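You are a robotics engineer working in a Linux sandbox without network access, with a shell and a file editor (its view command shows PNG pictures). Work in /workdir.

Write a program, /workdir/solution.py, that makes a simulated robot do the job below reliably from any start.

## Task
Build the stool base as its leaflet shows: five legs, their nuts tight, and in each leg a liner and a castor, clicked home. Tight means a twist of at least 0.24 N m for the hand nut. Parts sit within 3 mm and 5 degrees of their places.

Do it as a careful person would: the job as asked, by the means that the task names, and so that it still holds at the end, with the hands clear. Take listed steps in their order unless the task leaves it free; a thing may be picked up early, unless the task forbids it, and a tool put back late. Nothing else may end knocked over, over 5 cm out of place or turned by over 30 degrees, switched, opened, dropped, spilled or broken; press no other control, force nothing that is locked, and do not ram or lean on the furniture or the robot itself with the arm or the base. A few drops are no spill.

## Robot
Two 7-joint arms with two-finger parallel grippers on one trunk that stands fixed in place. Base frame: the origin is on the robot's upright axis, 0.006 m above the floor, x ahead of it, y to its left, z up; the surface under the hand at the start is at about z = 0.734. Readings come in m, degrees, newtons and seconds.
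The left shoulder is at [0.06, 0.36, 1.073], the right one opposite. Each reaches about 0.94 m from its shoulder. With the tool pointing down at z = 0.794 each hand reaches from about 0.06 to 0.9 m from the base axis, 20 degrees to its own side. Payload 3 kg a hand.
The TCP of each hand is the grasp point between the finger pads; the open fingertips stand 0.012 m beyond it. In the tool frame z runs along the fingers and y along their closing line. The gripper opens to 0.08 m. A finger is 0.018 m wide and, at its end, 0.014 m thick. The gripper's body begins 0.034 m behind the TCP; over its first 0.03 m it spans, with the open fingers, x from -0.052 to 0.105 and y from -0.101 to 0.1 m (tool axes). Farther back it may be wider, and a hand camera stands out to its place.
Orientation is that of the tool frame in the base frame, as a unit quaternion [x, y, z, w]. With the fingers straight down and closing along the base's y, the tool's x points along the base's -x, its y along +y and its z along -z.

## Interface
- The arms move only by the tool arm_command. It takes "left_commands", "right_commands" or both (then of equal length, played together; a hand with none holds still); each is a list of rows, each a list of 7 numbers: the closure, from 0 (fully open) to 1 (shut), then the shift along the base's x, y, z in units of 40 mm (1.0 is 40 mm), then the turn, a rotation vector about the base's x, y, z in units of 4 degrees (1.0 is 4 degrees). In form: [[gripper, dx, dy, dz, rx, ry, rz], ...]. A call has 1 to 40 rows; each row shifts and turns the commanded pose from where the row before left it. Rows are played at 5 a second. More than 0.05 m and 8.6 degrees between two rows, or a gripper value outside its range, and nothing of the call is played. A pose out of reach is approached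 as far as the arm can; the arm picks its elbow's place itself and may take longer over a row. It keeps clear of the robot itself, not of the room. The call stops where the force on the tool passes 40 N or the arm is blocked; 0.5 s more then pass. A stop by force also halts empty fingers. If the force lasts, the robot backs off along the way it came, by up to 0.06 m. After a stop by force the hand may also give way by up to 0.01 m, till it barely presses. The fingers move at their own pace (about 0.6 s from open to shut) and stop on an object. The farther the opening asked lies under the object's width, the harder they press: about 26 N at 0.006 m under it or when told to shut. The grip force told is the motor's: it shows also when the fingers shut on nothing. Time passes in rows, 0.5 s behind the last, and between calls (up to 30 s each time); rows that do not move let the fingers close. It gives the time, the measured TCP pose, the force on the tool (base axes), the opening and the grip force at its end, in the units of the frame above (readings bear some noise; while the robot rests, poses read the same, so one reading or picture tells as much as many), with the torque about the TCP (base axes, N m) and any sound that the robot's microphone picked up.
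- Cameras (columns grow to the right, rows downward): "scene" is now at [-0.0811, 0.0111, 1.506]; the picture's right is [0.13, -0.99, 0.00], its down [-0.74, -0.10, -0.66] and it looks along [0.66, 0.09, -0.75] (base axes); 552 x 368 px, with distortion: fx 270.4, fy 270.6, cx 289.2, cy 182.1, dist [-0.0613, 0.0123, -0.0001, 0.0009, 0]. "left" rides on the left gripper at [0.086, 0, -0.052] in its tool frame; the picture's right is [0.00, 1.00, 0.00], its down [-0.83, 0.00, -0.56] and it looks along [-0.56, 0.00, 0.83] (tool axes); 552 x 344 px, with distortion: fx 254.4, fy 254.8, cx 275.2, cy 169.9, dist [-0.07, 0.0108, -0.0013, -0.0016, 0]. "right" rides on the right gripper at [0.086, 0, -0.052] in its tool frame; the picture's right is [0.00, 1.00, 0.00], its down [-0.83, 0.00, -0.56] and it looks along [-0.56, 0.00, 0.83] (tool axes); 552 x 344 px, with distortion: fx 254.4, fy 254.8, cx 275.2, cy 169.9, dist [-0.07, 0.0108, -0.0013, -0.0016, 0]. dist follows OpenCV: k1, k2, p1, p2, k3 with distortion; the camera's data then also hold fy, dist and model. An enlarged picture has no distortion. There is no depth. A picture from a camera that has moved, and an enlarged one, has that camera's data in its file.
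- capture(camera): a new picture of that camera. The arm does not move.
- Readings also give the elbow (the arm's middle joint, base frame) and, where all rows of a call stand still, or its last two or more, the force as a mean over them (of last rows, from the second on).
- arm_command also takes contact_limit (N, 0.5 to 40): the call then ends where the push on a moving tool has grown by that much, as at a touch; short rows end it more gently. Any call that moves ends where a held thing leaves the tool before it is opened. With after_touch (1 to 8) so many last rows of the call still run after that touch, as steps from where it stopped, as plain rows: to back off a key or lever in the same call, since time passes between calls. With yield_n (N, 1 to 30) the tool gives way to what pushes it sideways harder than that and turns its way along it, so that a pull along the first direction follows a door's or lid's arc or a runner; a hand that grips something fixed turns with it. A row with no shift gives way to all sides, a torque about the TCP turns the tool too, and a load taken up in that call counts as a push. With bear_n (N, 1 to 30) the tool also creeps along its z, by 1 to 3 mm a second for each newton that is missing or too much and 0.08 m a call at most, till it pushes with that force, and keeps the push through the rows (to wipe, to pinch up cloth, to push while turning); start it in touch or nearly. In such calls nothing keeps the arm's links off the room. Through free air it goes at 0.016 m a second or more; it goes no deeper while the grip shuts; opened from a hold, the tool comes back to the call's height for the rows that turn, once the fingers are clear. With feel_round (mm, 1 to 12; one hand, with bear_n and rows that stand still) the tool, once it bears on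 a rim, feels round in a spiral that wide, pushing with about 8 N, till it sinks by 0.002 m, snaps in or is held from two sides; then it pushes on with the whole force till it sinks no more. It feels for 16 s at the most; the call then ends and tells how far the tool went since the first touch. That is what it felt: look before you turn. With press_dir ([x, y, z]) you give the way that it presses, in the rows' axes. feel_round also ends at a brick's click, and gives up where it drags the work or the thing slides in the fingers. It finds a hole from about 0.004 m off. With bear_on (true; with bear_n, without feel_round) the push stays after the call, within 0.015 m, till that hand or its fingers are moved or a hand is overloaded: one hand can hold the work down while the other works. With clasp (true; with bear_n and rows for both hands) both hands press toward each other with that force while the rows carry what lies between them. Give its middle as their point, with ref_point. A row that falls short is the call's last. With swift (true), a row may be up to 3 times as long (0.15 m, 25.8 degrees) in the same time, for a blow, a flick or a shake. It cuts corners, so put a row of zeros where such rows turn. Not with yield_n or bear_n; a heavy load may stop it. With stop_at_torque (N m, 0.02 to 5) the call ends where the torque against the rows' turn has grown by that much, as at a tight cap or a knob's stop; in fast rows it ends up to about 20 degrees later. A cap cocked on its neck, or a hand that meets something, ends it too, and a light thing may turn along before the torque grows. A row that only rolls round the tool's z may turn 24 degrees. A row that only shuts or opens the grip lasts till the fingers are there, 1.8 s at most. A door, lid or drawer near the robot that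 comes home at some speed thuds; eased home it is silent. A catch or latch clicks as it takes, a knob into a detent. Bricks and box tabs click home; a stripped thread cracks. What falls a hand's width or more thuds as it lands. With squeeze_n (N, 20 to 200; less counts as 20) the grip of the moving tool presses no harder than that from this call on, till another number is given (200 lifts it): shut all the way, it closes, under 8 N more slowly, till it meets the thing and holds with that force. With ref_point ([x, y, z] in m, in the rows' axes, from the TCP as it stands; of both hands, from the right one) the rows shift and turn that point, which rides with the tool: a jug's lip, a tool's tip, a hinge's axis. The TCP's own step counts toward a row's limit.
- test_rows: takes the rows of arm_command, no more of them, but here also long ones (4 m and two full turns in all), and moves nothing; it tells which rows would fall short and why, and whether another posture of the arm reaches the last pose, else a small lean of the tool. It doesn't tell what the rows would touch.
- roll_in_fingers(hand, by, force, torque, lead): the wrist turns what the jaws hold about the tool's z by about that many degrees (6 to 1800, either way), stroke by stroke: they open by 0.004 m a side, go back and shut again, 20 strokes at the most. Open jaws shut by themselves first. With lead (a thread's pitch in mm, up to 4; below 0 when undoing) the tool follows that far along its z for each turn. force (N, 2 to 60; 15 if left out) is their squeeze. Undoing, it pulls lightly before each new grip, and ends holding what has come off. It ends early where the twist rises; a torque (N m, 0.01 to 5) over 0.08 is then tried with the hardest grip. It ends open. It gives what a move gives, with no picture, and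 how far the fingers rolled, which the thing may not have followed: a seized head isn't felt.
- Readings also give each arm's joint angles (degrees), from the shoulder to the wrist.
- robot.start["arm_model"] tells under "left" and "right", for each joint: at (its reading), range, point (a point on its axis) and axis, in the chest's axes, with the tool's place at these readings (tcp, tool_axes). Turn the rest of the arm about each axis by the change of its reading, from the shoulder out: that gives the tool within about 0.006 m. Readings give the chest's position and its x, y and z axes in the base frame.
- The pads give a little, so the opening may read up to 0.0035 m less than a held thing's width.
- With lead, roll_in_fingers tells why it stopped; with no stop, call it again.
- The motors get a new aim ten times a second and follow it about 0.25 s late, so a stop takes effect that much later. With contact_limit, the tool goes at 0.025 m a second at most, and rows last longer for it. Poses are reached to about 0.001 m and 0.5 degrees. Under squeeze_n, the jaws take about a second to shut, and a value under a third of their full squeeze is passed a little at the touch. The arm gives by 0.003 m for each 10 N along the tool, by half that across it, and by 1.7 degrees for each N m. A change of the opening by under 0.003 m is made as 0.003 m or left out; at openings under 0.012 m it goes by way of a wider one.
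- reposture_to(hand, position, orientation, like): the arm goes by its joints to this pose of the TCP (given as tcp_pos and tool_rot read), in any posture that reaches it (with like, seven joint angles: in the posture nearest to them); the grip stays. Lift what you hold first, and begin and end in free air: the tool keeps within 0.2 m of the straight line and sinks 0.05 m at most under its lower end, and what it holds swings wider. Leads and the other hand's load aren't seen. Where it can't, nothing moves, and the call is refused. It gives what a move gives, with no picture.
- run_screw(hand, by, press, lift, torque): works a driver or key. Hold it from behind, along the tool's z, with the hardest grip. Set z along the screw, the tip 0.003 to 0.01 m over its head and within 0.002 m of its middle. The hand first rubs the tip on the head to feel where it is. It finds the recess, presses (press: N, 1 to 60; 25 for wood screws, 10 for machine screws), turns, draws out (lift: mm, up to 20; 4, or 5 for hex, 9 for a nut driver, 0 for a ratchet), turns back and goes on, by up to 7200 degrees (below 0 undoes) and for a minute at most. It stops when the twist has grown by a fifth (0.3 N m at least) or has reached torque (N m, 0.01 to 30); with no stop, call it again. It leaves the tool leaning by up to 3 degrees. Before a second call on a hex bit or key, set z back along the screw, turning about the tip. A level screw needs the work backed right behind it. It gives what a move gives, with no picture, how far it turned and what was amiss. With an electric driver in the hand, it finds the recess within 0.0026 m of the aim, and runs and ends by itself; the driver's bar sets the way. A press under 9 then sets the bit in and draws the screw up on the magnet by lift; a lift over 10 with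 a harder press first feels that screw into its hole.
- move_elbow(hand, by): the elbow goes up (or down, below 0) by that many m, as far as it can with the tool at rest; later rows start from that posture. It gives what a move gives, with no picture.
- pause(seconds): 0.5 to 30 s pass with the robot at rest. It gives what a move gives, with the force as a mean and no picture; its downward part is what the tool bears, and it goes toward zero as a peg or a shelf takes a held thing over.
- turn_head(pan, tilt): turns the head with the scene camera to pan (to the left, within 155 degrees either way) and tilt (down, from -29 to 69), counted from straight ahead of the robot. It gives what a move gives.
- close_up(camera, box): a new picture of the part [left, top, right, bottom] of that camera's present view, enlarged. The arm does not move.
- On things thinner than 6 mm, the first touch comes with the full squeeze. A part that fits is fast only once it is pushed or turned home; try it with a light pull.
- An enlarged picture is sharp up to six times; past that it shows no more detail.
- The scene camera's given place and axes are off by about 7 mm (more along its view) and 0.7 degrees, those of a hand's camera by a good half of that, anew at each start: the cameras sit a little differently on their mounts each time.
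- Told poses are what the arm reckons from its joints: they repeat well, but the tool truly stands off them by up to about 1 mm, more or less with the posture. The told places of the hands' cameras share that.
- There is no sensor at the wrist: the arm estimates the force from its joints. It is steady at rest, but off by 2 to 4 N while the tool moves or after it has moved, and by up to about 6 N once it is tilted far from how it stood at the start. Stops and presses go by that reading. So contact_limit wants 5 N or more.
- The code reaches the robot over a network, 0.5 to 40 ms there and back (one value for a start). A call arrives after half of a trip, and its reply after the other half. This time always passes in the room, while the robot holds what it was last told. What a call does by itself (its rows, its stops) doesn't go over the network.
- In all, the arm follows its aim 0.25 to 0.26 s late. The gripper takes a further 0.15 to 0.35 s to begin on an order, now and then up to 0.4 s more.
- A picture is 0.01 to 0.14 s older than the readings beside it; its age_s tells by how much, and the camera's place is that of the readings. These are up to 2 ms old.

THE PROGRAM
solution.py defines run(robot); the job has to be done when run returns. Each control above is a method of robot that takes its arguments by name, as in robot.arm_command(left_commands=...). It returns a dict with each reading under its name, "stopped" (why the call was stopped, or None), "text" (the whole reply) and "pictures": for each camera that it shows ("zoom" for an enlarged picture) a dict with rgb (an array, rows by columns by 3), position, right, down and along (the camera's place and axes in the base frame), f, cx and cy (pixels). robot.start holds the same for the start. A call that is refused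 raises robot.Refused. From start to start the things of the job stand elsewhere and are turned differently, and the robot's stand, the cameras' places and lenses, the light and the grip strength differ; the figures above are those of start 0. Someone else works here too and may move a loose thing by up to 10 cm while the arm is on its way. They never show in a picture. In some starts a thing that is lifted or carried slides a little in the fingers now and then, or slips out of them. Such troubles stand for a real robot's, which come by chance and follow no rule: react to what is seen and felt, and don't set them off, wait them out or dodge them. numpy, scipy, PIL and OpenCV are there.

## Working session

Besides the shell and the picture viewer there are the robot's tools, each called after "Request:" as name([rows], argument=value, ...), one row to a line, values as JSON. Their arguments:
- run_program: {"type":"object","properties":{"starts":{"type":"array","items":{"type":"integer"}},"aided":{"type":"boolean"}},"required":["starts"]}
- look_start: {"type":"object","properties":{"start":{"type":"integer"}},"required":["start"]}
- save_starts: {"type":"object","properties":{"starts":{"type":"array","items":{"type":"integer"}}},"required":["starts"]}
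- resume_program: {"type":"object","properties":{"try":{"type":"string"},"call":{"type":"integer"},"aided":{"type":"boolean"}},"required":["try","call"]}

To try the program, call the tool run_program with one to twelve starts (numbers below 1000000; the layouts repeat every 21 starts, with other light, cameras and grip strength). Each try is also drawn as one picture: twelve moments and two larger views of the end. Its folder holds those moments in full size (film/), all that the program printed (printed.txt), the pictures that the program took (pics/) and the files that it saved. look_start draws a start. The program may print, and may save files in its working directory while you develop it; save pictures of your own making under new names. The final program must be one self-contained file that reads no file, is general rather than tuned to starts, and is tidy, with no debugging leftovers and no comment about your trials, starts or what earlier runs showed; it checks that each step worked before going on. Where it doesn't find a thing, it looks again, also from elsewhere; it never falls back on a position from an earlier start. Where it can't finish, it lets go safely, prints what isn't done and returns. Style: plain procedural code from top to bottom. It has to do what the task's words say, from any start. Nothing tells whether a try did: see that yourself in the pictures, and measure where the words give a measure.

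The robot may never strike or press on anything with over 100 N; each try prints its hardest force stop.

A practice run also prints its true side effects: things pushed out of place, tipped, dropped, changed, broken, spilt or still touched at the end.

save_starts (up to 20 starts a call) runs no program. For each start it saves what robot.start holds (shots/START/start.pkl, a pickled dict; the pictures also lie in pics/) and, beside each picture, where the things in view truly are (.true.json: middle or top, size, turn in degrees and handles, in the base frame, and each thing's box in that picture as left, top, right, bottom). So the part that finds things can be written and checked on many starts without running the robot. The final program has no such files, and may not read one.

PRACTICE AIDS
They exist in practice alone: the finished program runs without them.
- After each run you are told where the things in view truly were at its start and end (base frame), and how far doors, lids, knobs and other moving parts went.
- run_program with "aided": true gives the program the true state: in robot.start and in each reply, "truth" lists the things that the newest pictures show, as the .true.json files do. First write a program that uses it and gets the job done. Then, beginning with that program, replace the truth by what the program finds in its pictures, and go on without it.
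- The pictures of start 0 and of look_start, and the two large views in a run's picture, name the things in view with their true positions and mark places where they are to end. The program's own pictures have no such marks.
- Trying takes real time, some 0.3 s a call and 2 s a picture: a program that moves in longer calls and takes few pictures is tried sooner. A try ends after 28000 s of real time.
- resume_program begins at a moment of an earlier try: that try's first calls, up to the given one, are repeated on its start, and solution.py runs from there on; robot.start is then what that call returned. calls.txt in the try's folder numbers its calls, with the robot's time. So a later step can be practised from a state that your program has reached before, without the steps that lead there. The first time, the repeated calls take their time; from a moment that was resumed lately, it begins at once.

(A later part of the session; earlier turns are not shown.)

```bash
cd /workdir; sed -n 1,420p solution.py
```

```text
"""Builds the stool base: five legs, then five hand nuts, five liners and five castors.

The hub and the parts are found by fitting their shapes to the edges in the pictures. For each
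seat the program looks over the table, plans a grasp that suits both the part and the seat (by way
of a free spot where no single grasp does), measures the part in the hand, and feels it home.

Poses are 4 x 4 matrices in the base frame, lengths are in m and angles in degrees.
"""
from collections import Counter
from functools import lru_cache
from itertools import islice, product

import cv2
import numpy as np
from numpy.linalg import inv, norm
from scipy.spatial.transform import Rotation

HANDS = ("left", "right")
STEPS = ("leg", "nut", "liner", "castor")
UP = np.array([0.0, 0.0, 1.0])

READINGS = {}       # the robot's latest readings
SOUNDS = Counter()  # the clicks of castors going home and the pops of castors coming out
ARMS = {}           # for each hand: its kinematics, its commanded pose and what it holds
CAMERAS = {}        # for each camera: its lens, its mount and the error of that mount
THINGS = []         # all that lies on the table: kind, pose and, once fitted, the number of its seat
FAILED = []         # tool poses at which something went wrong; later plans shun them
SWEEPS = []         # the views taken in search of missing parts; later ones come from other sides
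DECOYS = []         # the supposed parts that a close look did not bear out


# ---------------------------------------------------------------- geometry

def frame(x=0.0, y=0.0, z=0.0, roll=0.0, pitch=0.0, yaw=0.0):
    pose = np.eye(4)
    pose[:3, :3] = Rotation.from_euler("xyz", [roll, pitch, yaw], degrees=True).as_matrix()
    pose[:3, 3] = x, y, z
    return pose


def shifted(pose, shift):
    pose = pose.copy()
    pose[..., :3, 3] += shift
    return pose


def moved(pose, twist):
    """The pose shifted by twist[:3] and turned about its origin by twist[3:] (radians)."""
    pose = shifted(pose, twist[:3])
    pose[:3, :3] = Rotation.from_rotvec(twist[3:]).as_matrix() @ pose[:3, :3]
    return pose


def twist_to(start, end):
    turn = Rotation.from_matrix(end[..., :3, :3] @ np.swapaxes(start[..., :3, :3], -1, -2))
    return np.concatenate([end[..., :3, 3] - start[..., :3, 3], turn.as_rotvec()], -1)


def apply(pose, points):
    points = np.asarray(points, float)
    origin = pose[..., None, :3, 3] if points.ndim > 1 else pose[..., :3, 3]
    return points @ np.swapaxes(pose[..., :3, :3], -1, -2) + origin


def unit(vectors):
    return vectors / np.maximum(norm(vectors, axis=-1, keepdims=True), 1e-12)


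def heading(vector):
    return np.degrees(np.arctan2(vector[..., 1], vector[..., 0]))


def box(pose, x, y, z, bevel=0.0):
    return pose, (x / 2, y / 2, z / 2, 0, bevel)


def rod(pose, radius, length, bevel=0.0):
    return pose, (radius, radius, length / 2, 1, bevel)


def pack(solids):
    """Boxes and rods as two arrays: frames, and rows of (half sizes, is round, bevel)."""
    return np.array([s[0] for s in solids]).reshape(-1, 4, 4), np.array([s[1] for s in solids]).reshape(-1, 5)


def placed(pose, solids):
    return [(pose @ place, size) for place, size in solids]


def distance(points, solids, limit=0.03):
    """How far each point is from the nearest solid, up to the limit; below zero inside."""
    flat = points.reshape(-1, 3)
    nearest, low, high = np.full(len(flat), limit), flat.min(0), flat.max(0)
    for place, (x, y, z, is_round, bevel) in solids:
        span = np.abs(place[:3, :3]) @ (x, y, z) + limit
        if (place[:3, 3] + span < low).any() or (place[:3, 3] - span > high).any():
            continue
        near = np.flatnonzero(flat[:, 2] < place[2, 3] + span[2])
        local = np.abs((flat[near] - place[:3, 3]) @ place[:3, :3]).T
        if is_round:
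            over = np.array([np.hypot(local[0], local[1]) - x, local[2] - z]) + bevel
        else:
            over = local - [[x], [y], [z]]
        nearest[near] = np.minimum(nearest[near], norm(over.clip(0), axis=0) + over.max(0).clip(None, 0) - bevel)
    return nearest.reshape(points.shape[:-1])


def hidden(points, eye, solids, grow):
    """Which points the solids, grown by that much, hide from the eye."""
    frames, sizes = pack(solids)
    half = (sizes[:, :3] - 0.3 * sizes[:, 4:] + grow)[:, None]
    start = (points - frames[:, None, :3, 3]) @ frames[:, :3, :3]
    ray = (eye - points) @ frames[:, :3, :3] + 1e-12
    enter = ((-np.sign(ray) * half - start) / ray).max(-1)
    leave = ((np.sign(ray) * half - start) / ray).min(-1)
    flat = (ray[..., :2] ** 2).sum(-1)
    middle = -(start * ray)[..., :2].sum(-1) / flat
    chord = middle ** 2 - ((start[..., :2] ** 2).sum(-1) - half[..., 0] ** 2) / flat
    chord = np.where(sizes[:, 3:4] > 0, np.sqrt(np.maximum(chord, 0)), np.inf)
    return (np.maximum(enter, middle - chord).clip(0, 1) < np.minimum(leave, middle + chord).clip(0, 1)).any(0)


def circle(pose, radius, pitch=0.002):
    """Points and tangents along a circle."""
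    angle = np.linspace(0, 2 * np.pi, max(12, int(2 * np.pi * radius / pitch)), endpoint=False)
    radial = np.c_[np.cos(angle), np.sin(angle), 0 * angle]
    return np.c_[apply(pose, radius * radial), np.cross(UP, radial) @ pose[:3, :3].T]


def line(a, b, pitch=0.002):
    """Points and tangents along a straight edge."""
    count = max(1, int(norm(b - a) / pitch))
    return np.c_[a + (b - a) * (np.arange(count)[:, None] + 0.5) / count, np.tile(unit(b - a), (count, 1))]


def sharp_edges(solids, pitch):
    edges = [np.zeros((0, 6))]
    for place, (x, y, z, is_round, bevel) in solids:
        if not is_round:
            corners = apply(place, list(product((-x, x), (-y, y), (-z, z))))
            edges += [line(corners[i], corners[i | b], pitch) for i in range(8) for b in (1, 2, 4) if not i & b]
        elif not bevel:
            edges += [circle(place @ frame(z=end), x, pitch) for end in (-z, z)]
    return np.vstack(edges)


def skin(solids, pitch):
    """Points spread over the surfaces of the solids."""
    points = []
    for place, (x, y, z, is_round, _) in solids:
        grid = np.array(list(product(*(np.linspace(-1, 1, int(2 * h / pitch) + 2 + is_round) for h in (x, y, z)))))
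        grid = grid[np.abs(grid).max(1) == 1]
        if is_round:
            grid[:, :2] = unit(grid[:, :2]) * np.abs(grid[:, :2]).max(1, keepdims=True)
        points.append(apply(place, grid * (x, y, z)))
    return np.vstack(points)


# ---------------------------------------------------------------- the kit

def shape(solids, marks=(), pitch=0.002, plain=True, **facts):
    """A thing's solids and its edges: those of the solids (if plain) and the marks, such as holes."""
    drawn = solids if plain else []
    return dict(solids=solids, rods=[s for s in drawn if s[1][3]], pitch=pitch,
                edges=np.vstack([sharp_edges(drawn, pitch), *marks]), **facts)


def leg_edges():
    """A bar with a hole for the stud at one end, and at the other a boss with a blind socket."""
    edges = [line(*np.array([(x, y, -0.011), (x, y, 0.008)])) for x in (-0.098, 0.07) for y in (-0.0155, 0.0155)]
    for side, face, boss in np.array([(15.3, 9, 12), (15.5, -11.5, -12)]) / 1000:
        corners = np.array([(0.064, side, face), (-0.098, side, face), (-0.098, -side, face), (0.064, -side, face)])
        edges += [line(a, b, pitch) for a, b, pitch in zip(corners, corners[1:], (0.003, 0.0015, 0.003))]
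        edges += [circle(frame(0.08, 0, boss), 0.0179, 0.0015), circle(frame(-0.08, 0, face), 0.0049, 0.001)]
    return edges + [circle(frame(0.08, 0, 0.012), 0.0087, 0.001)]


def nut_edges():
    """A star knob on a round collar."""
    rim = [apply(frame(yaw=22.5 * i), (0.0139 if i % 2 else 0.0161, 0, 0)) for i in range(17)]
    edges = [line(corner - 0.0035 * UP, corner + 0.0085 * UP, 0.004) for corner in rim[:16:2]]
    edges += [line(a + z * UP, b + z * UP) for a, b in zip(rim, rim[1:]) for z in (-0.0035, 0.0085)]
    edges += [circle(frame(z=z), 0.009) for z in (-0.0085, -0.0035)]
    return edges + [circle(frame(z=z), 0.0041, 0.001) for z in (-0.0085, 0.0085)]


def pad_edges():
    """Where the dark pads of the open fingers end, in the tool frame."""
    ends = np.array([[(9, 49.2, -3), (9, 49.2, 8)], [(9, 40, 9.8), (9, 48, 9.8)], [(7, 49.2, -4.5), (-7, 49.2, -4.5)]])
    return [line(*(pair * (0.001, side, 0.001)), 0.0001) for pair in ends for side in (-0.001, 0.001)]


# The jig's and the hub's origins lie on the hub's axis in the board's top, x away from the robot.
SPOKES = [frame(yaw=180 + 72 * k) for k in range(5)]
TABLE_Z = -0.012

# For the parts: the nose is the point that enters first, and it is home so deep below the seat's mouth.
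# Higher than rim over its home it may still catch on an edge, and is pressed with no more than its touch (N).
# Rest is the origin's usual height over what it lies on, shade the range of its brightness against
# its surroundings, and least the score that a fit of it has to reach.
SHAPES = {
    "jig": shape(
        [box(frame(-0.015, -0.02, -0.006), 0.45, 0.92, 0.012), box(frame(-0.051, 0.3425, 0.012), 0.362, 0.175, 0.024)]
        + [box(spoke @ frame(0.205, 0, 0.012), 0.04, 0.04, 0.024) for spoke in SPOKES], pitch=0.008),
    "hub": shape(
        [rod(frame(z=0.02), 0.0798, 0.008), rod(frame(z=0.0341), 0.031, 0.0202)]
        + [rod(spoke @ frame(0.055, 0, 0.042), 0.004, 0.036, 0.001) for spoke in SPOKES],
        [circle(frame(z=0.0442), 0.0246)], radius=0.085, grain=0.003),
    "pads": shape([], pad_edges(), radius=0.06),
    "leg": shape(
        [box(frame(-0.0155, 0, -0.0015), 0.166, 0.032, 0.021, 0.0022), rod(frame(0.08), 0.0183, 0.024, 0.0012)],
        leg_edges(), plain=False,
        radius=0.1, grain=0.0033, nose=(-0.08, 0, -0.012), depth=0.036, rim=0.006, touch=3.5,
        rest=0.012, shade=(0, 9), least=0.4),
    "nut": shape(
        [rod(frame(z=0.0025), 0.0139, 0.012), rod(frame(z=-0.006), 0.009, 0.005)], nut_edges(), plain=False,
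        radius=0.018, grain=0.0016, nose=(0, 0, -0.0085), depth=0.0065, rim=0.0035, touch=3.5,
        rest=0.0085, shade=(0, 0.85), least=0.42),
    "liner": shape(
        [rod(frame(), 0.013, 0.008), rod(frame(z=-0.012), 0.008, 0.016)],
        [circle(frame(z=z), 0.0056, 0.001) for z in (0.004, -0.02)],
        pitch=0.001, radius=0.021, grain=0.0016, nose=(0, 0, -0.02), depth=0.016, rim=0.013, touch=6.5,
        rest=0.006, shade=(0.85, 9), least=0.48),
    "castor": shape(
        [rod(frame(y=y, roll=90), 0.025, 0.013, 0.0028) for y in (-0.0157, 0.0157)]
        + [rod(frame(roll=90), 0.0214, 0.0154), rod(frame(-0.013, 0, -0.0155), 0.0092, 0.031),
           rod(frame(-0.013, 0, -0.0414), 0.0052, 0.0208, 0.001)],
        [circle(frame(y=y, roll=90), 0.0159) for y in (-0.0224, 0.0224)],
        radius=0.055, grain=0.002, nose=(-0.013, 0, -0.0518), depth=0.0208, rim=0.008, touch=5,
        rest=0.025, shade=(0, 1.1), least=0.35),
}


def hand_solids(opening):
    """The gripper in its tool frame: the two fingers' tips and shafts, then body, camera and wrist."""
    sides = (-1, 1)
    return ([box(frame(0, s * (opening / 2 + 0.007), 0.002), 0.018, 0.014, 0.02) for s in sides]
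            + [box(frame(0, s * (opening / 2 + 0.0135), -0.019, roll=s * 25), 0.02, 0.014, 0.032) for s in sides]
            + [box(frame(z=-0.044), 0.044, 0.202, 0.02), box(frame(z=-0.08), 0.064, 0.202, 0.052),
               box(frame(-0.0415, 0, -0.063), 0.023, 0.034, 0.038),
               box(frame(0.093, 0, -0.065, pitch=-34), 0.025, 0.042, 0.027),
               box(frame(0.058, 0, -0.085, pitch=-15), 0.06, 0.03, 0.02),
               rod(frame(z=-0.18), 0.046, 0.15), rod(frame(z=-0.13), 0.08, 0.04)])


def solids_of(things):
    return [solid for thing in things for solid in placed(thing["pose"], SHAPES[thing["kind"]]["solids"])]


def obstacles(*spared):
    """The solids of the room (table, leaflets, side bench), of the hub's ribs and of all things but these."""
    room = [box(frame(z=TABLE_Z - 0.1), 2, 3, 0.2), box(frame(0.42, 0, 0.1), 0.2, 3, 0.36),
            box(frame(0, -0.85, 0), 0.8, 0.6, 0.24), rod(frame(z=0.0275), 0.079, 0.007)]
    return placed(the("jig")["pose"], room) + solids_of(others(*spared))


def others(*things):
    return [thing for thing in THINGS if not any(thing is t for t in things)]


def the(kind, seat=None):
    return next((t for t in THINGS if t["kind"] == kind and t.get("seat") == seat), None)


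def loose(*kinds):
    return [t for t in THINGS if t["kind"] in kinds and t.get("seat") is None]


def spot(thing):
    return thing["pose"][:3, 3]


# ---------------------------------------------------------------- pictures and edges

def camera_pose(picture):
    pose = frame(*picture["position"])
    pose[:3, :3] = Rotation.from_matrix(np.array([picture[k] for k in ("right", "down", "along")]).T).as_matrix()
    return pose


def boost(colours):
    """The gain that makes an edge in the shade count about as much as one in the light."""
    return 8 / np.sqrt(np.maximum(colours.mean(-1), 0) + 8)


def make_view(camera, picture, screens=()):
    """An enlarged picture made ready for fitting. Screens are solids that stand in its way."""
    image = cv2.GaussianBlur(picture["rgb"].astype(np.float32), (0, 0), 0.9)
    noise = np.median(norm(image[1:] - image[:-1], axis=2) * boost(image[1:]))
    return dict(camera=camera, told=camera_pose(picture), image=image, noise=noise, f=picture["f"],
                centre=np.array([picture["cx"], picture["cy"]]), screens=list(screens))


def eye_of(view):
    return view["told"] @ CAMERAS[view["camera"]]["error"]


def project(view, points):
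    local = apply(inv(eye_of(view)), points)
    return view["f"] * local[..., :2] / np.maximum(local[..., 2:], 1e-3) + view["centre"]


def rays(view, pixels):
    return unit(np.c_[(pixels - view["centre"]) / view["f"], np.ones(len(pixels))]) @ eye_of(view)[:3, :3].T


def on_level(view, pixels, z):
    eye, ray = eye_of(view)[:3, 3], rays(view, pixels)
    return eye + ray * (z - eye[2]) / np.minimum(ray[:, 2:], -1e-3)


def in_picture(view, pixels, margin=4):
    return ((pixels > margin) & (pixels < np.array(view["image"].shape[1::-1]) - 1 - margin)).all(-1)


def outline(kind, eye):
    """Points and tangents of the edges that a thing shows to an eye, both in its own frame."""
    model = SHAPES[kind]
    edges = [model["edges"]]
    for place, (radius, _, half, _, bevel) in model["rods"]:
        middle, axis = place[:3, 3], place[:3, 2] * (half - bevel)
        side = unit(np.cross(axis, eye - middle)) * radius
        for sign in (-1, 1):
            edges.append(line(middle + sign * side - axis, middle + sign * side + axis, model["pitch"]))
            if bevel:
                rim = circle(shifted(place, sign * axis), radius - bevel, model["pitch"])
                out = unit(np.cross(rim[:, 3:], eye - rim[:, :3]))
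                out *= np.sign((out * (rim[:, :3] - middle - sign * axis)).sum(1, keepdims=True))
                rim[:, :3] += bevel * out
                edges.append(rim[sign * out @ place[:3, 2] > -0.02])
    edges = np.vstack(edges)
    if kind == "leg" and eye[2] > 0.7 * abs(eye[1]):  # seen from above, its sides mirror the board and hardly show
        edges = edges[edges[:, 2] > 0.0085]
    return edges[~hidden(edges[:, :3], eye, model["solids"], -0.0001)]


def visible_edges(view, thing, screens):
    pose, eye = thing["pose"], eye_of(view)[:3, 3]
    edges = outline(thing["kind"], apply(inv(pose), eye))
    points, tangents = apply(pose, edges[:, :3]), edges[:, 3:] @ pose[:3, :3].T
    keep = in_picture(view, project(view, points)) & (np.abs((tangents * unit(points - eye)).sum(1)) < 0.95)
    keep[keep] = ~hidden(points[keep], eye, screens, 0.001)
    return points[keep], tangents[keep]


def match_edges(view, points, tangents, reach):
    """Looks for each model edge within reach across it. Gives directions, gaps along them and weights."""
    eye = eye_of(view)[:3, 3]
    pixels = project(view, points)
    along = unit(project(view, points + 1e-4 * tangents) - pixels)
    across = along[:, ::-1] * (-1, 1)
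    normals = unit(np.cross(points - eye, tangents))
    gain = ((project(view, points + 1e-4 * normals) - pixels) * across).sum(1) / 1e-4
    span = max(2.0, np.ceil(reach * np.median(np.abs(gain))))
    offsets = np.arange(-span - 1, span + 1.1, 0.5)
    grid = pixels[:, None] + across[:, None] * offsets[:, None]
    strips = [cv2.remap(view["image"], (grid + slide * along[:, None]).astype(np.float32), None, cv2.INTER_CUBIC,
                        borderMode=cv2.BORDER_REPLICATE) for slide in (-2, 0, 2)]
    profile = sum(strips) / 3
    slope = norm(profile[:, 2:] - profile[:, :-2], axis=2)
    before, here, after = slope[:, :-2], slope[:, 1:-1], slope[:, 2:]
    skew = norm(strips[2] - strips[0], axis=2)[:, 2:-2] / (4 * here + 1e-3)
    strength = np.maximum(here * boost(profile[:, 2:-2]) - 1.5 * view["noise"], 0)
    strength = strength / (strength + 2) * (here >= before) * (here >= after) / (1 + (skew / (0.15 + 60 * reach)) ** 4)
    best = np.arange(len(points)), (strength * np.exp(-(offsets[2:-2] / span) ** 2)).argmax(1)
    peak = 0.25 * (before - after)[best] / np.minimum((before - 2 * here + after)[best], -1e-6)
    return normals, (offsets[2:-2][best[1]] + peak.clip(-0.5, 0.5)) / gain, strength[best], 1 / np.abs(gain)


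def screens_for(view, thing, things):
    """The solids that may hide some of the thing in this view."""
    solids = solids_of([t for t in things if t is not thing])
    frames, sizes = pack(solids)
    sight = unit(spot(thing) - eye_of(view)[:3, 3])
    off = norm(np.cross(frames[:, :3, 3] - spot(thing), sight), axis=1) - norm(sizes[:, :3], axis=1)
    return view["screens"] + [s for s, o in zip(solids, off) if o < SHAPES[thing["kind"]].get("radius", 1)]


def fit(things, views, slack, around, reaches=(0.004, 0.003, 0.002, 0.001, 0.001), axes=np.eye(3), calibrate=()):
    """Moves the things till their edges lie on those in the views; the things around may hide them.

    Slack is how far each may be off at first: shifts and turns, along and about the axes. The mounts
    of the cameras in calibrate are fitted too. Each thing gets a score, the share of its edges found,
    and the number of edge points seen.
    """
    first = [thing["pose"] for thing in things]
    size = 6 * (len(things) + len(calibrate))
    prior = np.diag(np.tile([0.005] * 3 + [0.01] * 3, size // 6) ** -2.0)
    for i, off in enumerate(np.broadcast_to(slack, (len(things), 6))):
        scale = np.kron(np.eye(2), axes) / np.r_[off[:3], np.radians(off[3:])]
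        prior[6 * i:6 * i + 6, 6 * i:6 * i + 6] = scale @ scale.T
    screens = [[screens_for(view, thing, around) for view in views] for thing in things]
    for reach in reaches:
        rows = [np.zeros((0, size + 4))]
        for (i, thing), (j, view) in product(enumerate(things), enumerate(views)):
            points, tangents = visible_edges(view, thing, screens[i][j])
            if len(points) < 8 or thing.get("only_in", view) is not view:
                continue
            normals, gaps, strength, pixel = match_edges(view, points, tangents, reach)
            slopes = np.zeros((len(points), size // 6, 6))
            slopes[:, i] = np.c_[normals, np.cross(points - spot(thing), normals)]
            if view["camera"] in calibrate:
                eye = eye_of(view)
                slopes[:, len(things) + calibrate.index(view["camera"])] = -np.c_[
                    normals @ eye[:3, :3], np.cross(points - eye[:3, 3], normals) @ eye[:3, :3]]
            blur = np.hypot(0.4 * pixel, 0.0002)
            rows.append(np.c_[slopes.reshape(-1, size), gaps, strength, blur, np.full(len(points), i)])
        rows = np.vstack(rows)
        slopes, (gaps, strength, blur, owner) = rows[:, :size], rows[:, size:].T
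        drift = np.concatenate([twist_to(a, thing["pose"]) for a, thing in zip(first, things)]
                               + [twist_to(np.eye(4), CAMERAS[camera]["error"]) for camera in calibrate])
        step = np.zeros(size)
        for _ in range(6):
            weight = strength / (2 * blur) ** 2 / (1 + ((gaps - slopes @ step) / np.maximum(reach / 4, blur)) ** 2)
            step = np.linalg.solve((slopes.T * weight) @ slopes + prior, slopes.T @ (weight * gaps) - prior @ drift)
        found = strength * np.exp(-((gaps - slopes @ step) / (2.2 * blur)) ** 2)
        for i, (thing, twist) in enumerate(zip(things, step.reshape(-1, 6))):
            seen = np.sum(owner == i)
            thing.update(pose=moved(thing["pose"], twist), seen=seen, score=found[owner == i].sum() / (seen + 5))
        for camera, twist in zip(calibrate, step.reshape(-1, 6)[len(things):]):
```

Request:
run_program(starts=[5013,5014,5015,5016,5017,5018,5019,5020,5021,5022,5023,5024])

```text
start 5013: the program ran to its end; ended at 2517 s after 1912 calls; force stops 0; side effects: none; picture: runs/037_start5013/film.png
truly, at the start (base frame, m): stool leg middle [0.546, -0.332, 0.765], turned -84.0 degrees; socket liner middle [0.478, 0.364, 0.773], turned -84.0 degrees; stool leg middle [0.616, -0.325, 0.765], turned -84.0 degrees; socket liner middle [0.553, 0.371, 0.773], turned -84.0 degrees; stool leg middle [0.686, -0.318, 0.765], turned -84.0 degrees; socket liner middle [0.629, 0.378, 0.773], turned -84.0 degrees; stool leg middle [0.755, -0.311, 0.765], turned -84.0 degrees; socket liner middle [0.705, 0.386, 0.773], turned -84.0 degrees; stool leg middle [0.898, -0.201, 0.765], turned -12.0 degrees; socket liner middle [0.78, 0.393, 0.773], turned -84.0 degrees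; hand nut middle [0.483, 0.305, 0.786], turned -84.0 degrees; new castor middle [0.547, 0.072, 0.777], turned 161.0 degrees; hand nut middle [0.559, 0.312, 0.786], turned -84.0 degrees; new castor middle [0.499, 0.141, 0.776], turned 125.0 degrees; hand nut middle [0.635, 0.32, 0.786], turned -84.0 degrees; new castor middle [0.482, 0.497, 0.767], turned 84.0 degrees
truly, at the end (base frame, m): stool leg middle [0.829, -0.021, 0.789], turned -31.0 degrees; socket liner middle [0.898, -0.063, 0.797], turned 173.0 degrees; stool leg middle [0.816, 0.136, 0.789], turned 41.0 degrees; socket liner middle [0.631, 0.247, 0.797], turned 158.0 degrees; stool leg middle [0.662, 0.172, 0.789], turned 113.0 degrees; socket liner middle [0.876, 0.189, 0.797], turned -38.0 degrees; stool leg middle [0.686, -0.084, 0.789], turned -102.0 degrees; socket liner middle [0.669, -0.162, 0.797], turned 47.0 degrees; stool leg middle [0.581, 0.036, 0.789], turned -175.0 degrees; socket liner middle [0.501, 0.029, 0.797], turned 68.0 degrees; hand nut middle [0.66, 0.043, 0.808], turned -43.0 degrees; new castor middle [0.892, -0.074, 0.827], turned 151.0 degrees; hand nut middle [0.756, 0.085, 0.808], turned -137.0 degrees; new castor middle [0.644, 0.243, 0.827], turned -106.0 degrees; hand nut middle [0.762, 0.02, 0.808], turned -76.0 degrees; new castor middle [0.51, 0.038, 0.827], turned -45.0 degrees
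leg 4: the leg could not be set in place
castor 2: the castor is not where it was
castor 2: the castor has slipped out of the fingers
castor 2: the castor has slipped out of the fingers
The stool base is built.

start 5014: the program ran to its end; ended at 2390 s after 1887 calls; force stops 0; side effects: none; picture: runs/037_start5014/film.png
truly, at the start (base frame, m): stool leg middle [0.431, -0.309, 0.759], turned -92.0 degrees; socket liner middle [0.45, 0.39, 0.767], turned -92.0 degrees; stool leg middle [0.501, -0.311, 0.759], turned -92.0 degrees; socket liner middle [0.526, 0.388, 0.767], turned -92.0 degrees; stool leg middle [0.571, -0.312, 0.759], turned -92.0 degrees; socket liner middle [0.602, 0.385, 0.767], turned -92.0 degrees; stool leg middle [0.653, -0.213, 0.759], turned 83.0 degrees; socket liner middle [0.677, 0.383, 0.767], turned -92.0 degrees; stool leg middle [0.744, -0.201, 0.759], turned 78.0 degrees; socket liner middle [0.753, 0.381, 0.767], turned -92.0 degrees; hand nut middle [0.448, 0.331, 0.78], turned -92.0 degrees; new castor middle [0.579, 0.186, 0.77], turned 118.0 degrees; hand nut middle [0.524, 0.329, 0.78], turned -92.0 degrees; new castor middle [0.433, 0.61, 0.773], turned -92.0 degrees; hand nut middle [0.6, 0.327, 0.78], turned -92.0 degrees; new castor middle [0.618, 0.448, 0.788], turned -92.0 degrees
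truly, at the end (base frame, m): stool leg middle [0.511, 0.05, 0.783], turned 178.0 degrees; socket liner middle [0.815, -0.084, 0.791], turned 119.0 degrees; stool leg middle [0.756, 0.123, 0.783], turned 34.0 degrees; socket liner middle [0.823, 0.168, 0.791], turned 22.0 degrees; stool leg middle [0.6, -0.079, 0.783], turned -110.0 degrees; socket liner middle [0.431, 0.053, 0.791], turned 57.0 degrees; stool leg middle [0.752, -0.035, 0.783], turned -38.0 degrees; socket liner middle [0.588, 0.254, 0.791], turned -144.0 degrees; stool leg middle [0.609, 0.176, 0.783], turned 105.0 degrees; socket liner middle [0.573, -0.155, 0.791], turned -151.0 degrees; hand nut middle [0.59, 0.049, 0.802], turned -15.0 degrees; new castor middle [0.81, 0.168, 0.821], turned 90.0 degrees; hand nut middle [0.629, 0.1, 0.802], turned -11.0 degrees; new castor middle [0.442, 0.059, 0.821], turned -60.0 degrees; hand nut middle [0.689, 0.014, 0.802], turned 119.0 degrees; new castor middle [0.804, -0.078, 0.821], turned 60.0 degrees
castor 1: the castor has slipped out of the fingers
The stool base is built.

start 5015: the program ran to its end; ended at 2311 s after 1840 calls; force stops 0; side effects: none; picture: runs/037_start5015/film.png
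truly, at the start (base frame, m): stool leg middle [0.463, -0.122, 0.752], turned 77.0 degrees; socket liner middle [0.552, 0.424, 0.763], turned -95.0 degrees; stool leg middle [0.569, -0.199, 0.755], turned -100.0 degrees; socket liner middle [0.628, 0.418, 0.763], turned -95.0 degrees; stool leg middle [0.637, -0.284, 0.755], turned -95.0 degrees; socket liner middle [0.703, 0.412, 0.763], turned -95.0 degrees; stool leg middle [0.706, -0.289, 0.755], turned -95.0 degrees; socket liner middle [0.779, 0.406, 0.763], turned -95.0 degrees; stool leg middle [0.863, -0.302, 0.755], turned 168.0 degrees; socket liner middle [0.855, 0.4, 0.763], turned -95.0 degrees; hand nut middle [0.547, 0.365, 0.775], turned -95.0 degrees; new castor middle [0.576, 0.294, 0.765], turned 165.0 degrees; hand nut middle [0.623, 0.359, 0.775], turned -95.0 degrees; new castor middle [0.676, 0.497, 0.78], turned -163.0 degrees; hand nut middle [0.699, 0.353, 0.775], turned -95.0 degrees; new castor middle [0.536, 0.169, 0.765], turned 173.0 degrees
truly, at the end (base frame, m): stool leg middle [0.7, 0.202, 0.779], turned 103.0 degrees; socket liner middle [0.914, 0.181, 0.787], turned 23.0 degrees; stool leg middle [0.831, -0.017, 0.779], turned -41.0 degrees; socket liner middle [0.891, -0.07, 0.787], turned 37.0 degrees; stool leg middle [0.845, 0.14, 0.779], turned 30.0 degrees; socket liner middle [0.682, 0.281, 0.787], turned -12.0 degrees; stool leg middle [0.595, 0.082, 0.779], turned 176.0 degrees; socket liner middle [0.645, -0.125, 0.787], turned -143.0 degrees; stool leg middle [0.677, -0.051, 0.779], turned -113.0 degrees; socket liner middle [0.515, 0.088, 0.787], turned 73.0 degrees; hand nut middle [0.717, 0.125, 0.797], turned 128.0 degrees; new castor middle [0.691,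 0.272, 0.817], turned -135.0 degrees; hand nut middle [0.771, 0.036, 0.797], turned -126.0 degrees; new castor middle [0.904, -0.07, 0.817], turned -89.0 degrees; hand nut middle [0.777, 0.1, 0.797], turned 116.0 degrees; new castor middle [0.908, 0.17, 0.817], turned 151.0 degrees
liner 5: the liner is not where it was
The stool base is built.

start 5016: the program ran to its end; ended at 2232 s after 1798 calls; force stops 0; side effects: none; picture: runs/037_start5016/film.png
truly, at the start (base frame, m): stool leg middle [0.367, -0.379, 0.754], turned -85.0 degrees; socket liner middle [0.31, 0.317, 0.762], turned -85.0 degrees; stool leg middle [0.436, -0.373, 0.754], turned -85.0 degrees; socket liner middle [0.386, 0.323, 0.762], turned -85.0 degrees; stool leg middle [0.506, -0.368, 0.754], turned -85.0 degrees; socket liner middle [0.461, 0.33, 0.762], turned -85.0 degrees; stool leg middle [0.575, -0.242, 0.754], turned 80.0 degrees; socket liner middle [0.537, 0.336, 0.762], turned -85.0 degrees; stool leg middle [0.758, -0.229, 0.754], turned -75.0 degrees; socket liner middle [0.613, 0.342, 0.762], turned -85.0 degrees; hand nut middle [0.315, 0.258, 0.775], turned -85.0 degrees; new castor middle [0.446, 0.497, 0.748], turned 67.0 degrees; hand nut middle [0.39, 0.265, 0.775], turned -85.0 degrees; new castor middle [0.343, 0.204, 0.765], turned 134.0 degrees; hand nut middle [0.466, 0.271, 0.775], turned -85.0 degrees; new castor middle [0.471, 0.394, 0.783], turned -85.0 degrees
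truly, at the end (base frame, m): stool leg middle [0.408, -0.013, 0.778], turned -175.0 degrees; socket liner middle [0.328, -0.02, 0.786], turned -67.0 degrees; stool leg middle [0.511, -0.132, 0.778], turned -104.0 degrees; stool leg middle [0.491, 0.123, 0.778], turned 112.0 degrees; stool leg middle [0.644, 0.085, 0.778], turned 40.0 degrees; socket liner middle [0.706, 0.138, 0.786], turned 160.0 degrees; stool leg middle [0.656, -0.072, 0.778], turned -32.0 degrees; socket liner middle [0.724, -0.115, 0.786], turned 173.0 degrees; hand nut middle [0.487, -0.006, 0.797], turned -129.0 degrees; new castor middle [0.703, 0.125, 0.816], turned 166.0 degrees; hand nut middle [0.529, -0.055, 0.797], turned -114.0 degrees; new castor middle [0.457, 0.21, 0.816], turned 14.0 degrees; hand nut middle [0.52, 0.049, 0.797], turned -62.0 degrees; new castor middle [0.713, -0.109, 0.816], turned 63.0 degrees; hand nut middle [0.583, 0.034, 0.797], turned -125.0 degrees; new castor middle [0.486, -0.199, 0.816], turned 29.0 degrees
The stool base is built.

start 5017: the program ran to its end; ended at 1995 s after 1617 calls; force stops 0; side effects: none; picture: runs/037_start5017/film.png
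truly, at the start (base frame, m): stool leg middle [0.437, -0.214, 0.774], turned -92.0 degrees; socket liner middle [0.46, 0.484, 0.782], turned -92.0 degrees; stool leg middle [0.507, -0.216, 0.774], turned -92.0 degrees; socket liner middle [0.536, 0.482, 0.782], turned -92.0 degrees; stool leg middle [0.577, -0.218, 0.774], turned -92.0 degrees; socket liner middle [0.612, 0.479, 0.782], turned -92.0 degrees; stool leg middle [0.647, -0.221, 0.774], turned -92.0 degrees; socket liner middle [0.688, 0.477, 0.782], turned -92.0 degrees; stool leg middle [0.809, -0.175, 0.774], turned 3.0 degrees; socket liner middle [0.764, 0.474, 0.782], turned -92.0 degrees; hand nut middle [0.458, 0.425, 0.794], turned -92.0 degrees; new castor middle [0.456, 0.63, 0.772], turned -57.0 degrees; hand nut middle [0.534, 0.423, 0.794], turned -92.0 degrees; new castor middle [0.495, 0.221, 0.784], turned -177.0 degrees; hand nut middle [0.61, 0.42, 0.794], turned -92.0 degrees; new castor middle [0.461, 0.358, 0.784], turned -41.0 degrees
truly, at the end (base frame, m): stool leg middle [0.616, 0.27, 0.798], turned 106.0 degrees; socket liner middle [0.439, 0.148, 0.806], turned -173.0 degrees; stool leg middle [0.759, 0.058, 0.798], turned -38.0 degrees; socket liner middle [0.593, 0.347, 0.806], turned -84.0 degrees; stool leg middle [0.764, 0.216, 0.798], turned 34.0 degrees; socket liner middle [0.831, 0.26, 0.806], turned 144.0 degrees; stool leg middle [0.608, 0.015, 0.798], turned -110.0 degrees; socket liner middle [0.823, 0.008, 0.806], turned -96.0 degrees; stool leg middle [0.52, 0.145, 0.798], turned 178.0 degrees; socket liner middle [0.581, -0.062, 0.806], turned -113.0 degrees; hand nut middle [0.599, 0.142, 0.816], turned 155.0 degrees; new castor middle [0.826, -0.004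, 0.836], turned -165.0 degrees; hand nut middle [0.638, 0.193, 0.816], turned -121.0 degrees; new castor middle [0.603, 0.356, 0.836], turned -45.0 degrees; hand nut middle [0.699, 0.171, 0.816], turned -128.0 degrees; new castor middle [0.433, 0.16, 0.836], turned 30.0 degrees
The stool base is built.

start 5018: the program ran to its end; ended at 2303 s after 1847 calls; force stops 0; side effects: none; picture: runs/037_start5018/film.png
truly, at the start (base frame, m): stool leg middle [0.381, -0.262, 0.76], turned 107.0 degrees; socket liner middle [0.326, 0.414, 0.768], turned -84.0 degrees; stool leg middle [0.478, -0.197, 0.76], turned -83.0 degrees; socket liner middle [0.402, 0.422, 0.768], turned -84.0 degrees; stool leg middle [0.538, -0.266, 0.76], turned -84.0 degrees; socket liner middle [0.477, 0.43, 0.768], turned -84.0 degrees; stool leg middle [0.608, -0.259, 0.76], turned -84.0 degrees; socket liner middle [0.553, 0.437, 0.768], turned -84.0 degrees; stool leg middle [0.761, -0.134, 0.76], turned 163.0 degrees; socket liner middle [0.628, 0.445, 0.768], turned -84.0 degrees; hand nut middle [0.332, 0.355, 0.781], turned -84.0 degrees; new castor middle [0.377, 0.223, 0.771], turned 91.0 degrees; hand nut middle [0.408, 0.363, 0.781], turned -84.0 degrees; new castor middle [0.429, 0.254, 0.771], turned -76.0 degrees; hand nut middle [0.483, 0.371, 0.781], turned -84.0 degrees; new castor middle [0.485, 0.494, 0.789], turned -84.0 degrees
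truly, at the end (base frame, m): stool leg middle [0.431, 0.086, 0.784], turned -174.0 degrees; socket liner middle [0.351, 0.077, 0.792], turned -142.0 degrees; stool leg middle [0.683, 0.034, 0.784], turned -29.0 degrees; socket liner middle [0.519, -0.11, 0.792], turned -131.0 degrees; stool leg middle [0.664, 0.191, 0.784], turned 43.0 degrees; socket liner middle [0.477, 0.296, 0.792], turned -5.0 degrees; stool leg middle [0.51, 0.222, 0.784], turned 114.0 degrees; socket liner middle [0.723, 0.246, 0.792], turned 20.0 degrees; stool leg middle [0.537, -0.031, 0.784], turned -103.0 degrees; socket liner middle [0.753, -0.005, 0.792], turned 80.0 degrees; hand nut middle [0.51, 0.094, 0.803], turned 176.0 degrees; new castor middle [0.36, 0.086, 0.822], turned -45.0 degrees; hand nut middle [0.554, 0.046, 0.803], turned -167.0 degrees; new castor middle [0.526, -0.121, 0.822], turned -150.0 degrees; hand nut middle [0.542, 0.15, 0.803], turned -130.0 degrees; new castor middle [0.736, 0.245, 0.822], turned -91.0 degrees
leg 3: the fingers did not get the leg
The stool base is built.

start 5019: the program ran to its end; ended at 2342 s after 1816 calls; force stops 1, the hardest at 40 N; side effects: none; picture: runs/037_start5019/film.png
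truly, at the start (base frame, m): stool leg middle [0.446, -0.246, 0.76], turned -98.0 degrees; socket liner middle [0.495, 0.451, 0.768], turned -94.0 degrees; stool leg middle [0.51, -0.251, 0.76], turned -94.0 degrees; socket liner middle [0.571, 0.445, 0.768], turned -94.0 degrees; stool leg middle [0.58, -0.257, 0.76], turned -94.0 degrees; socket liner middle [0.646, 0.439, 0.768], turned -94.0 degrees; stool leg middle [0.65, -0.262, 0.76], turned -94.0 degrees; socket liner middle [0.722, 0.433, 0.768], turned -94.0 degrees; stool leg middle [0.819, -0.264, 0.76], turned -30.0 degrees; socket liner middle [0.798, 0.427, 0.768], turned -94.0 degrees; hand nut middle [0.49, 0.392, 0.781], turned -94.0 degrees; new castor middle [0.514, 0.512, 0.79], turned -94.0 degrees; hand nut middle [0.566, 0.386, 0.781], turned -94.0 degrees; new castor middle [0.463, 0.295, 0.771], turned 98.0 degrees; hand nut middle [0.642, 0.38, 0.781], turned -94.0 degrees; new castor middle [0.624, 0.587, 0.759], turned 174.0 degrees
truly, at the end (base frame, m): stool leg middle [0.622, -0.025, 0.784], turned -112.0 degrees; socket liner middle [0.459, 0.116, 0.792], turned -83.0 degrees; stool leg middle [0.775, 0.012, 0.784], turned -40.0 degrees; socket liner middle [0.836, -0.04, 0.792], turned 144.0 degrees; stool leg middle [0.788, 0.17, 0.784], turned 32.0 degrees; socket liner middle [0.856, 0.212, 0.792], turned -173.0 degrees; stool leg middle [0.539, 0.11, 0.784], turned 175.0 degrees; socket liner middle [0.625, 0.308, 0.792], turned 68.0 degrees; stool leg middle [0.643, 0.23, 0.784], turned 103.0 degrees; socket liner middle [0.591, -0.1, 0.792], turned -174.0 degrees; hand nut middle [0.618, 0.103, 0.803], turned 117.0 degrees; new castor middle [0.825, -0.034, 0.822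], turned 61.0 degrees; hand nut middle [0.72, 0.128, 0.803], turned -161.0 degrees; new castor middle [0.634, 0.299, 0.822], turned -135.0 degrees; hand nut middle [0.715, 0.063, 0.803], turned -67.0 degrees; new castor middle [0.843, 0.209, 0.822], turned 104.0 degrees
castor 4: the hand met something on its way down
The stool base is built.

start 5020: the program ran to its end; ended at 2453 s after 1904 calls; force stops 0; side effects: none; picture: runs/037_start5020/film.png
truly, at the start (base frame, m): stool leg middle [0.479, -0.354, 0.76], turned -93.0 degrees; socket liner middle [0.517, 0.343, 0.768], turned -93.0 degrees; stool leg middle [0.553, -0.255, 0.76], turned -101.0 degrees; socket liner middle [0.593, 0.339, 0.768], turned -93.0 degrees; stool leg middle [0.619, -0.362, 0.76], turned -93.0 degrees; socket liner middle [0.669, 0.335, 0.768], turned -93.0 degrees; stool leg middle [0.711, -0.364, 0.76], turned -109.0 degrees; socket liner middle [0.745, 0.331, 0.768], turned -93.0 degrees; stool leg middle [0.881, -0.281, 0.76], turned 157.0 degrees; socket liner middle [0.82, 0.327, 0.768], turned -93.0 degrees; hand nut middle [0.514, 0.285, 0.78], turned -93.0 degrees; new castor middle [0.541, 0.192, 0.77], turned -138.0 degrees; hand nut middle [0.59, 0.28, 0.78], turned -93.0 degrees; new castor middle [0.609, 0.47, 0.763], turned 86.0 degrees; hand nut middle [0.666, 0.276, 0.78], turned -93.0 degrees; new castor middle [0.686, 0.397, 0.789], turned -93.0 degrees
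truly, at the end (base frame, m): stool leg middle [0.657, -0.13, 0.784], turned -111.0 degrees; socket liner middle [0.87, -0.139, 0.792], turned -159.0 degrees; stool leg middle [0.815, 0.07, 0.784], turned 33.0 degrees; socket liner middle [0.645, 0.202, 0.792], turned -97.0 degrees; stool leg middle [0.808, -0.088, 0.784], turned -39.0 degrees; socket liner middle [0.883, 0.113, 0.792], turned 143.0 degrees; stool leg middle [0.667, 0.125, 0.784], turned 106.0 degrees; socket liner middle [0.628, -0.205, 0.792], turned 126.0 degrees; stool leg middle [0.569, 0.001, 0.784], turned 178.0 degrees; socket liner middle [0.489, 0.004, 0.792], turned -81.0 degrees; hand nut middle [0.689, 0.049, 0.802], turned -118.0 degrees; new castor middle [0.482, 0.016, 0.822], turned 29.0 degrees; hand nut middle [0.746, -0.039, 0.802], turned -34.0 degrees; new castor middle [0.882, -0.146, 0.822], turned -120.0 degrees; hand nut middle [0.749, 0.026, 0.802], turned -158.0 degrees; new castor middle [0.633, 0.196, 0.822], turned 119.0 degrees
nut 4: the fingers did not get the nut
The stool base is built.

start 5021: the program ran to its end; ended at 2478 s after 1895 calls; force stops 0; side effects: none; picture: runs/037_start5021/film.png
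truly, at the start (base frame, m): stool leg middle [0.53, -0.149, 0.762], turned -89.0 degrees; socket liner middle [0.541, 0.487, 0.77], turned -90.0 degrees; stool leg middle [0.61, -0.212, 0.762], turned -90.0 degrees; socket liner middle [0.617, 0.486, 0.77], turned -90.0 degrees; stool leg middle [0.68, -0.212, 0.762], turned -90.0 degrees; socket liner middle [0.693, 0.486, 0.77], turned -90.0 degrees; stool leg middle [0.846, -0.201, 0.762], turned 162.0 degrees; socket liner middle [0.769, 0.486, 0.77], turned -90.0 degrees; stool leg middle [0.903, -0.094, 0.762], turned 169.0 degrees; socket liner middle [0.845, 0.486, 0.77], turned -90.0 degrees; hand nut middle [0.541, 0.428, 0.782], turned -90.0 degrees; new castor middle [0.556, 0.549, 0.791], turned -90.0 degrees; hand nut middle [0.617, 0.427, 0.782], turned -90.0 degrees; new castor middle [0.545, 0.288, 0.772], turned 50.0 degrees; hand nut middle [0.693, 0.427, 0.782], turned -90.0 degrees; new castor middle [0.663, 0.28, 0.772], turned 132.0 degrees
truly, at the end (base frame, m): stool leg middle [0.854, 0.07, 0.786], turned -36.0 degrees; socket liner middle [0.679, 0.353, 0.794], turned 35.0 degrees; stool leg middle [0.854, 0.228, 0.786], turned 37.0 degrees; socket liner middle [0.918, 0.277, 0.794], turned -26.0 degrees; stool leg middle [0.704, 0.277, 0.786], turned 108.0 degrees; socket liner middle [0.679, -0.056, 0.794], turned 141.0 degrees; stool leg middle [0.704, 0.021, 0.786], turned -108.0 degrees; socket liner middle [0.53, 0.149, 0.794], turned 23.0 degrees; stool leg middle [0.611, 0.149, 0.786], turned -180.0 degrees; socket liner middle [0.845, 0.486, 0.77], turned -90.0 degrees; hand nut middle [0.728, 0.201, 0.804], turned 33.0 degrees; new castor middle [0.931, 0.277, 0.824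], turned -88.0 degrees; hand nut middle [0.79, 0.181, 0.804], turned -23.0 degrees; new castor middle [0.669, 0.362, 0.824], turned 47.0 degrees; hand nut middle [0.79, 0.117, 0.804], turned -137.0 degrees; new castor middle [0.69, -0.049, 0.824], turned -60.0 degrees
liner 3: no way was found to bring a liner there
liner 3: no way was found to bring a liner there
liner 3: no way was found to bring a liner there
liner 3: no way was found to bring a liner there
liner 3: no way was found to bring a liner there
liner 3: no way was found to bring a liner there
liner 3: no way was found to bring a liner there
liner 3: no way was found to bring a liner there
liner 3: no way was found to bring a liner there
liner 3: no way was found to bring a liner there
Not done: liner 3, castor 3

start 5022: the program ran to its end; ended at 2379 s after 1822 calls; force stops 0; side effects: none; picture: runs/037_start5022/film.png
truly, at the start (base frame, m): stool leg middle [0.322, -0.263, 0.769], turned -90.0 degrees; socket liner middle [0.317, 0.435, 0.777], turned -90.0 degrees; stool leg middle [0.392, -0.263, 0.769], turned -90.0 degrees; socket liner middle [0.393, 0.436, 0.777], turned -90.0 degrees; stool leg middle [0.462, -0.262, 0.769], turned -90.0 degrees; socket liner middle [0.469, 0.437, 0.777], turned -90.0 degrees; stool leg middle [0.532, -0.261, 0.769], turned -90.0 degrees; socket liner middle [0.545, 0.437, 0.777], turned -90.0 degrees; stool leg middle [0.694, -0.209, 0.769], turned 36.0 degrees; socket liner middle [0.621, 0.438, 0.777], turned -90.0 degrees; hand nut middle [0.317, 0.376, 0.79], turned -90.0 degrees; new castor middle [0.457, 0.31, 0.793], turned 175.0 degrees; hand nut middle [0.393, 0.377, 0.79], turned -90.0 degrees; new castor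 middle [0.312, 0.284, 0.78], turned -58.0 degrees; hand nut middle [0.469, 0.378, 0.79], turned -90.0 degrees; new castor middle [0.405, 0.559, 0.768], turned 176.0 degrees
truly, at the end (base frame, m): stool leg middle [0.39, 0.1, 0.793], turned -180.0 degrees; socket liner middle [0.31, 0.1, 0.801], turned -100.0 degrees; stool leg middle [0.483, -0.027, 0.793], turned -108.0 degrees; stool leg middle [0.482, 0.227, 0.793], turned 109.0 degrees; socket liner middle [0.456, 0.303, 0.801], turned -119.0 degrees; stool leg middle [0.632, 0.179, 0.793], turned 36.0 degrees; socket liner middle [0.698, -0.026, 0.801], turned -134.0 degrees; stool leg middle [0.633, 0.022, 0.793], turned -36.0 degrees; socket liner middle [0.697, 0.227, 0.801], turned 53.0 degrees; hand nut middle [0.469, 0.099, 0.812], turned -118.0 degrees; new castor middle [0.704, -0.037, 0.831], turned -151.0 degrees; hand nut middle [0.508, 0.048, 0.812], turned -67.0 degrees; new castor middle [0.456, 0.316, 0.831], turned 0.0 degrees; hand nut middle [0.507, 0.152, 0.812], turned -99.0 degrees; new castor middle [0.319, 0.109, 0.831], turned -45.0 degrees; hand nut middle [0.568, 0.133, 0.812], turned -140.0 degrees
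leg 4: the leg is not where it was
leg 5: something is in the way
leg 2: the leg could not be set in place
The stool base is built.

start 5023: the program ran to its end; ended at 2153 s after 1761 calls; force stops 0; side effects: none; picture: runs/037_start5023/film.png
truly, at the start (base frame, m): stool leg middle [0.536, -0.209, 0.763], turned -86.0 degrees; socket liner middle [0.488, 0.488, 0.771], turned -86.0 degrees; stool leg middle [0.606, -0.204, 0.763], turned -86.0 degrees; socket liner middle [0.564, 0.493, 0.771], turned -86.0 degrees; stool leg middle [0.675, -0.2, 0.763], turned -86.0 degrees; socket liner middle [0.64, 0.498, 0.771], turned -86.0 degrees; stool leg middle [0.745, -0.195, 0.763], turned -86.0 degrees; socket liner middle [0.716, 0.503, 0.771], turned -86.0 degrees; stool leg middle [0.877, -0.077, 0.763], turned 56.0 degrees; socket liner middle [0.791, 0.508, 0.771], turned -86.0 degrees; hand nut middle [0.492, 0.429, 0.784], turned -86.0 degrees; new castor middle [0.582, 0.378, 0.774], turned -141.0 degrees; hand nut middle [0.568, 0.434, 0.784], turned -86.0 degrees; new castor middle [0.469, 0.341, 0.774], turned 168.0 degrees; hand nut middle [0.644, 0.439, 0.784], turned -86.0 degrees; new castor middle [0.65, 0.562, 0.793], turned -86.0 degrees
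truly, at the end (base frame, m): stool leg middle [0.829, 0.094, 0.787], turned -32.0 degrees; socket liner middle [0.88, 0.303, 0.795], turned 66.0 degrees; stool leg middle [0.818, 0.252, 0.787], turned 40.0 degrees; socket liner middle [0.636, 0.366, 0.795], turned -82.0 degrees; stool leg middle [0.665, 0.291, 0.787], turned 111.0 degrees; socket liner middle [0.896, 0.051, 0.795], turned 142.0 degrees; stool leg middle [0.683, 0.035, 0.787], turned -104.0 degrees; socket liner middle [0.664, -0.044, 0.795], turned 148.0 degrees; stool leg middle [0.581, 0.156, 0.787], turned -176.0 degrees; socket liner middle [0.501, 0.15, 0.795], turned 162.0 degrees; hand nut middle [0.701, 0.112, 0.806], turned 77.0 degrees; new castor middle [0.647, 0.36, 0.825], turned -120.0 degrees; hand nut middle [0.762, 0.136, 0.806], turned -167.0 degrees; new castor middle [0.651, -0.047, 0.825], turned 104.0 degrees; hand nut middle [0.757, 0.201, 0.806], turned 75.0 degrees; new castor middle [0.867, 0.304, 0.825], turned 89.0 degrees
nut 5: the fingers did not get the nut
The stool base is built.

start 5024: the program ran to its end; ended at 2214 s after 1694 calls; force stops 0; side effects: none; picture: runs/037_start5024/film.png
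truly, at the start (base frame, m): stool leg middle [0.462, -0.175, 0.77], turned -103.0 degrees; socket liner middle [0.559, 0.389, 0.781], turned -95.0 degrees; stool leg middle [0.57, -0.214, 0.773], turned -106.0 degrees; socket liner middle [0.635, 0.382, 0.781], turned -95.0 degrees; stool leg middle [0.633, -0.319, 0.773], turned -95.0 degrees; socket liner middle [0.71, 0.375, 0.781], turned -95.0 degrees; stool leg middle [0.703, -0.326, 0.773], turned -95.0 degrees; socket liner middle [0.786, 0.368, 0.781], turned -95.0 degrees; stool leg middle [0.855, -0.323, 0.773], turned 25.0 degrees; socket liner middle [0.862, 0.361, 0.781], turned -95.0 degrees; hand nut middle [0.554, 0.331, 0.793], turned -95.0 degrees; new castor middle [0.528, 0.274, 0.783], turned -174.0 degrees; hand nut middle [0.629, 0.323, 0.793], turned -95.0 degrees; new castor middle [0.66, 0.511, 0.771], turned -54.0 degrees; hand nut middle [0.705, 0.316, 0.793], turned -95.0 degrees; new castor middle [0.731, 0.436, 0.802], turned -95.0 degrees
truly, at the end (base frame, m): stool leg middle [0.702, 0.166, 0.797], turned 102.0 degrees; socket liner middle [0.892, -0.107, 0.805], turned -156.0 degrees; stool leg middle [0.847, 0.103, 0.797], turned 31.0 degrees; socket liner middle [0.915, 0.144, 0.805], turned 160.0 degrees; stool leg middle [0.678, -0.088, 0.797], turned -113.0 degrees; socket liner middle [0.645, -0.161, 0.805], turned 143.0 degrees; stool leg middle [0.597, 0.048, 0.797], turned 174.0 degrees; socket liner middle [0.685, 0.244, 0.805], turned 146.0 degrees; stool leg middle [0.832, -0.054, 0.797], turned -42.0 degrees; socket liner middle [0.517, 0.056, 0.805], turned -180.0 degrees; hand nut middle [0.772, -0.002, 0.815], turned 4.0 degrees; new castor middle [0.675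, 0.254, 0.834], turned 45.0 degrees; hand nut middle [0.778, 0.063, 0.815], turned -74.0 degrees; new castor middle [0.511, 0.067, 0.834], turned 29.0 degrees; hand nut middle [0.719, 0.088, 0.815], turned -157.0 degrees; new castor middle [0.903, 0.147, 0.834], turned 75.0 degrees
The stool base is built.
```

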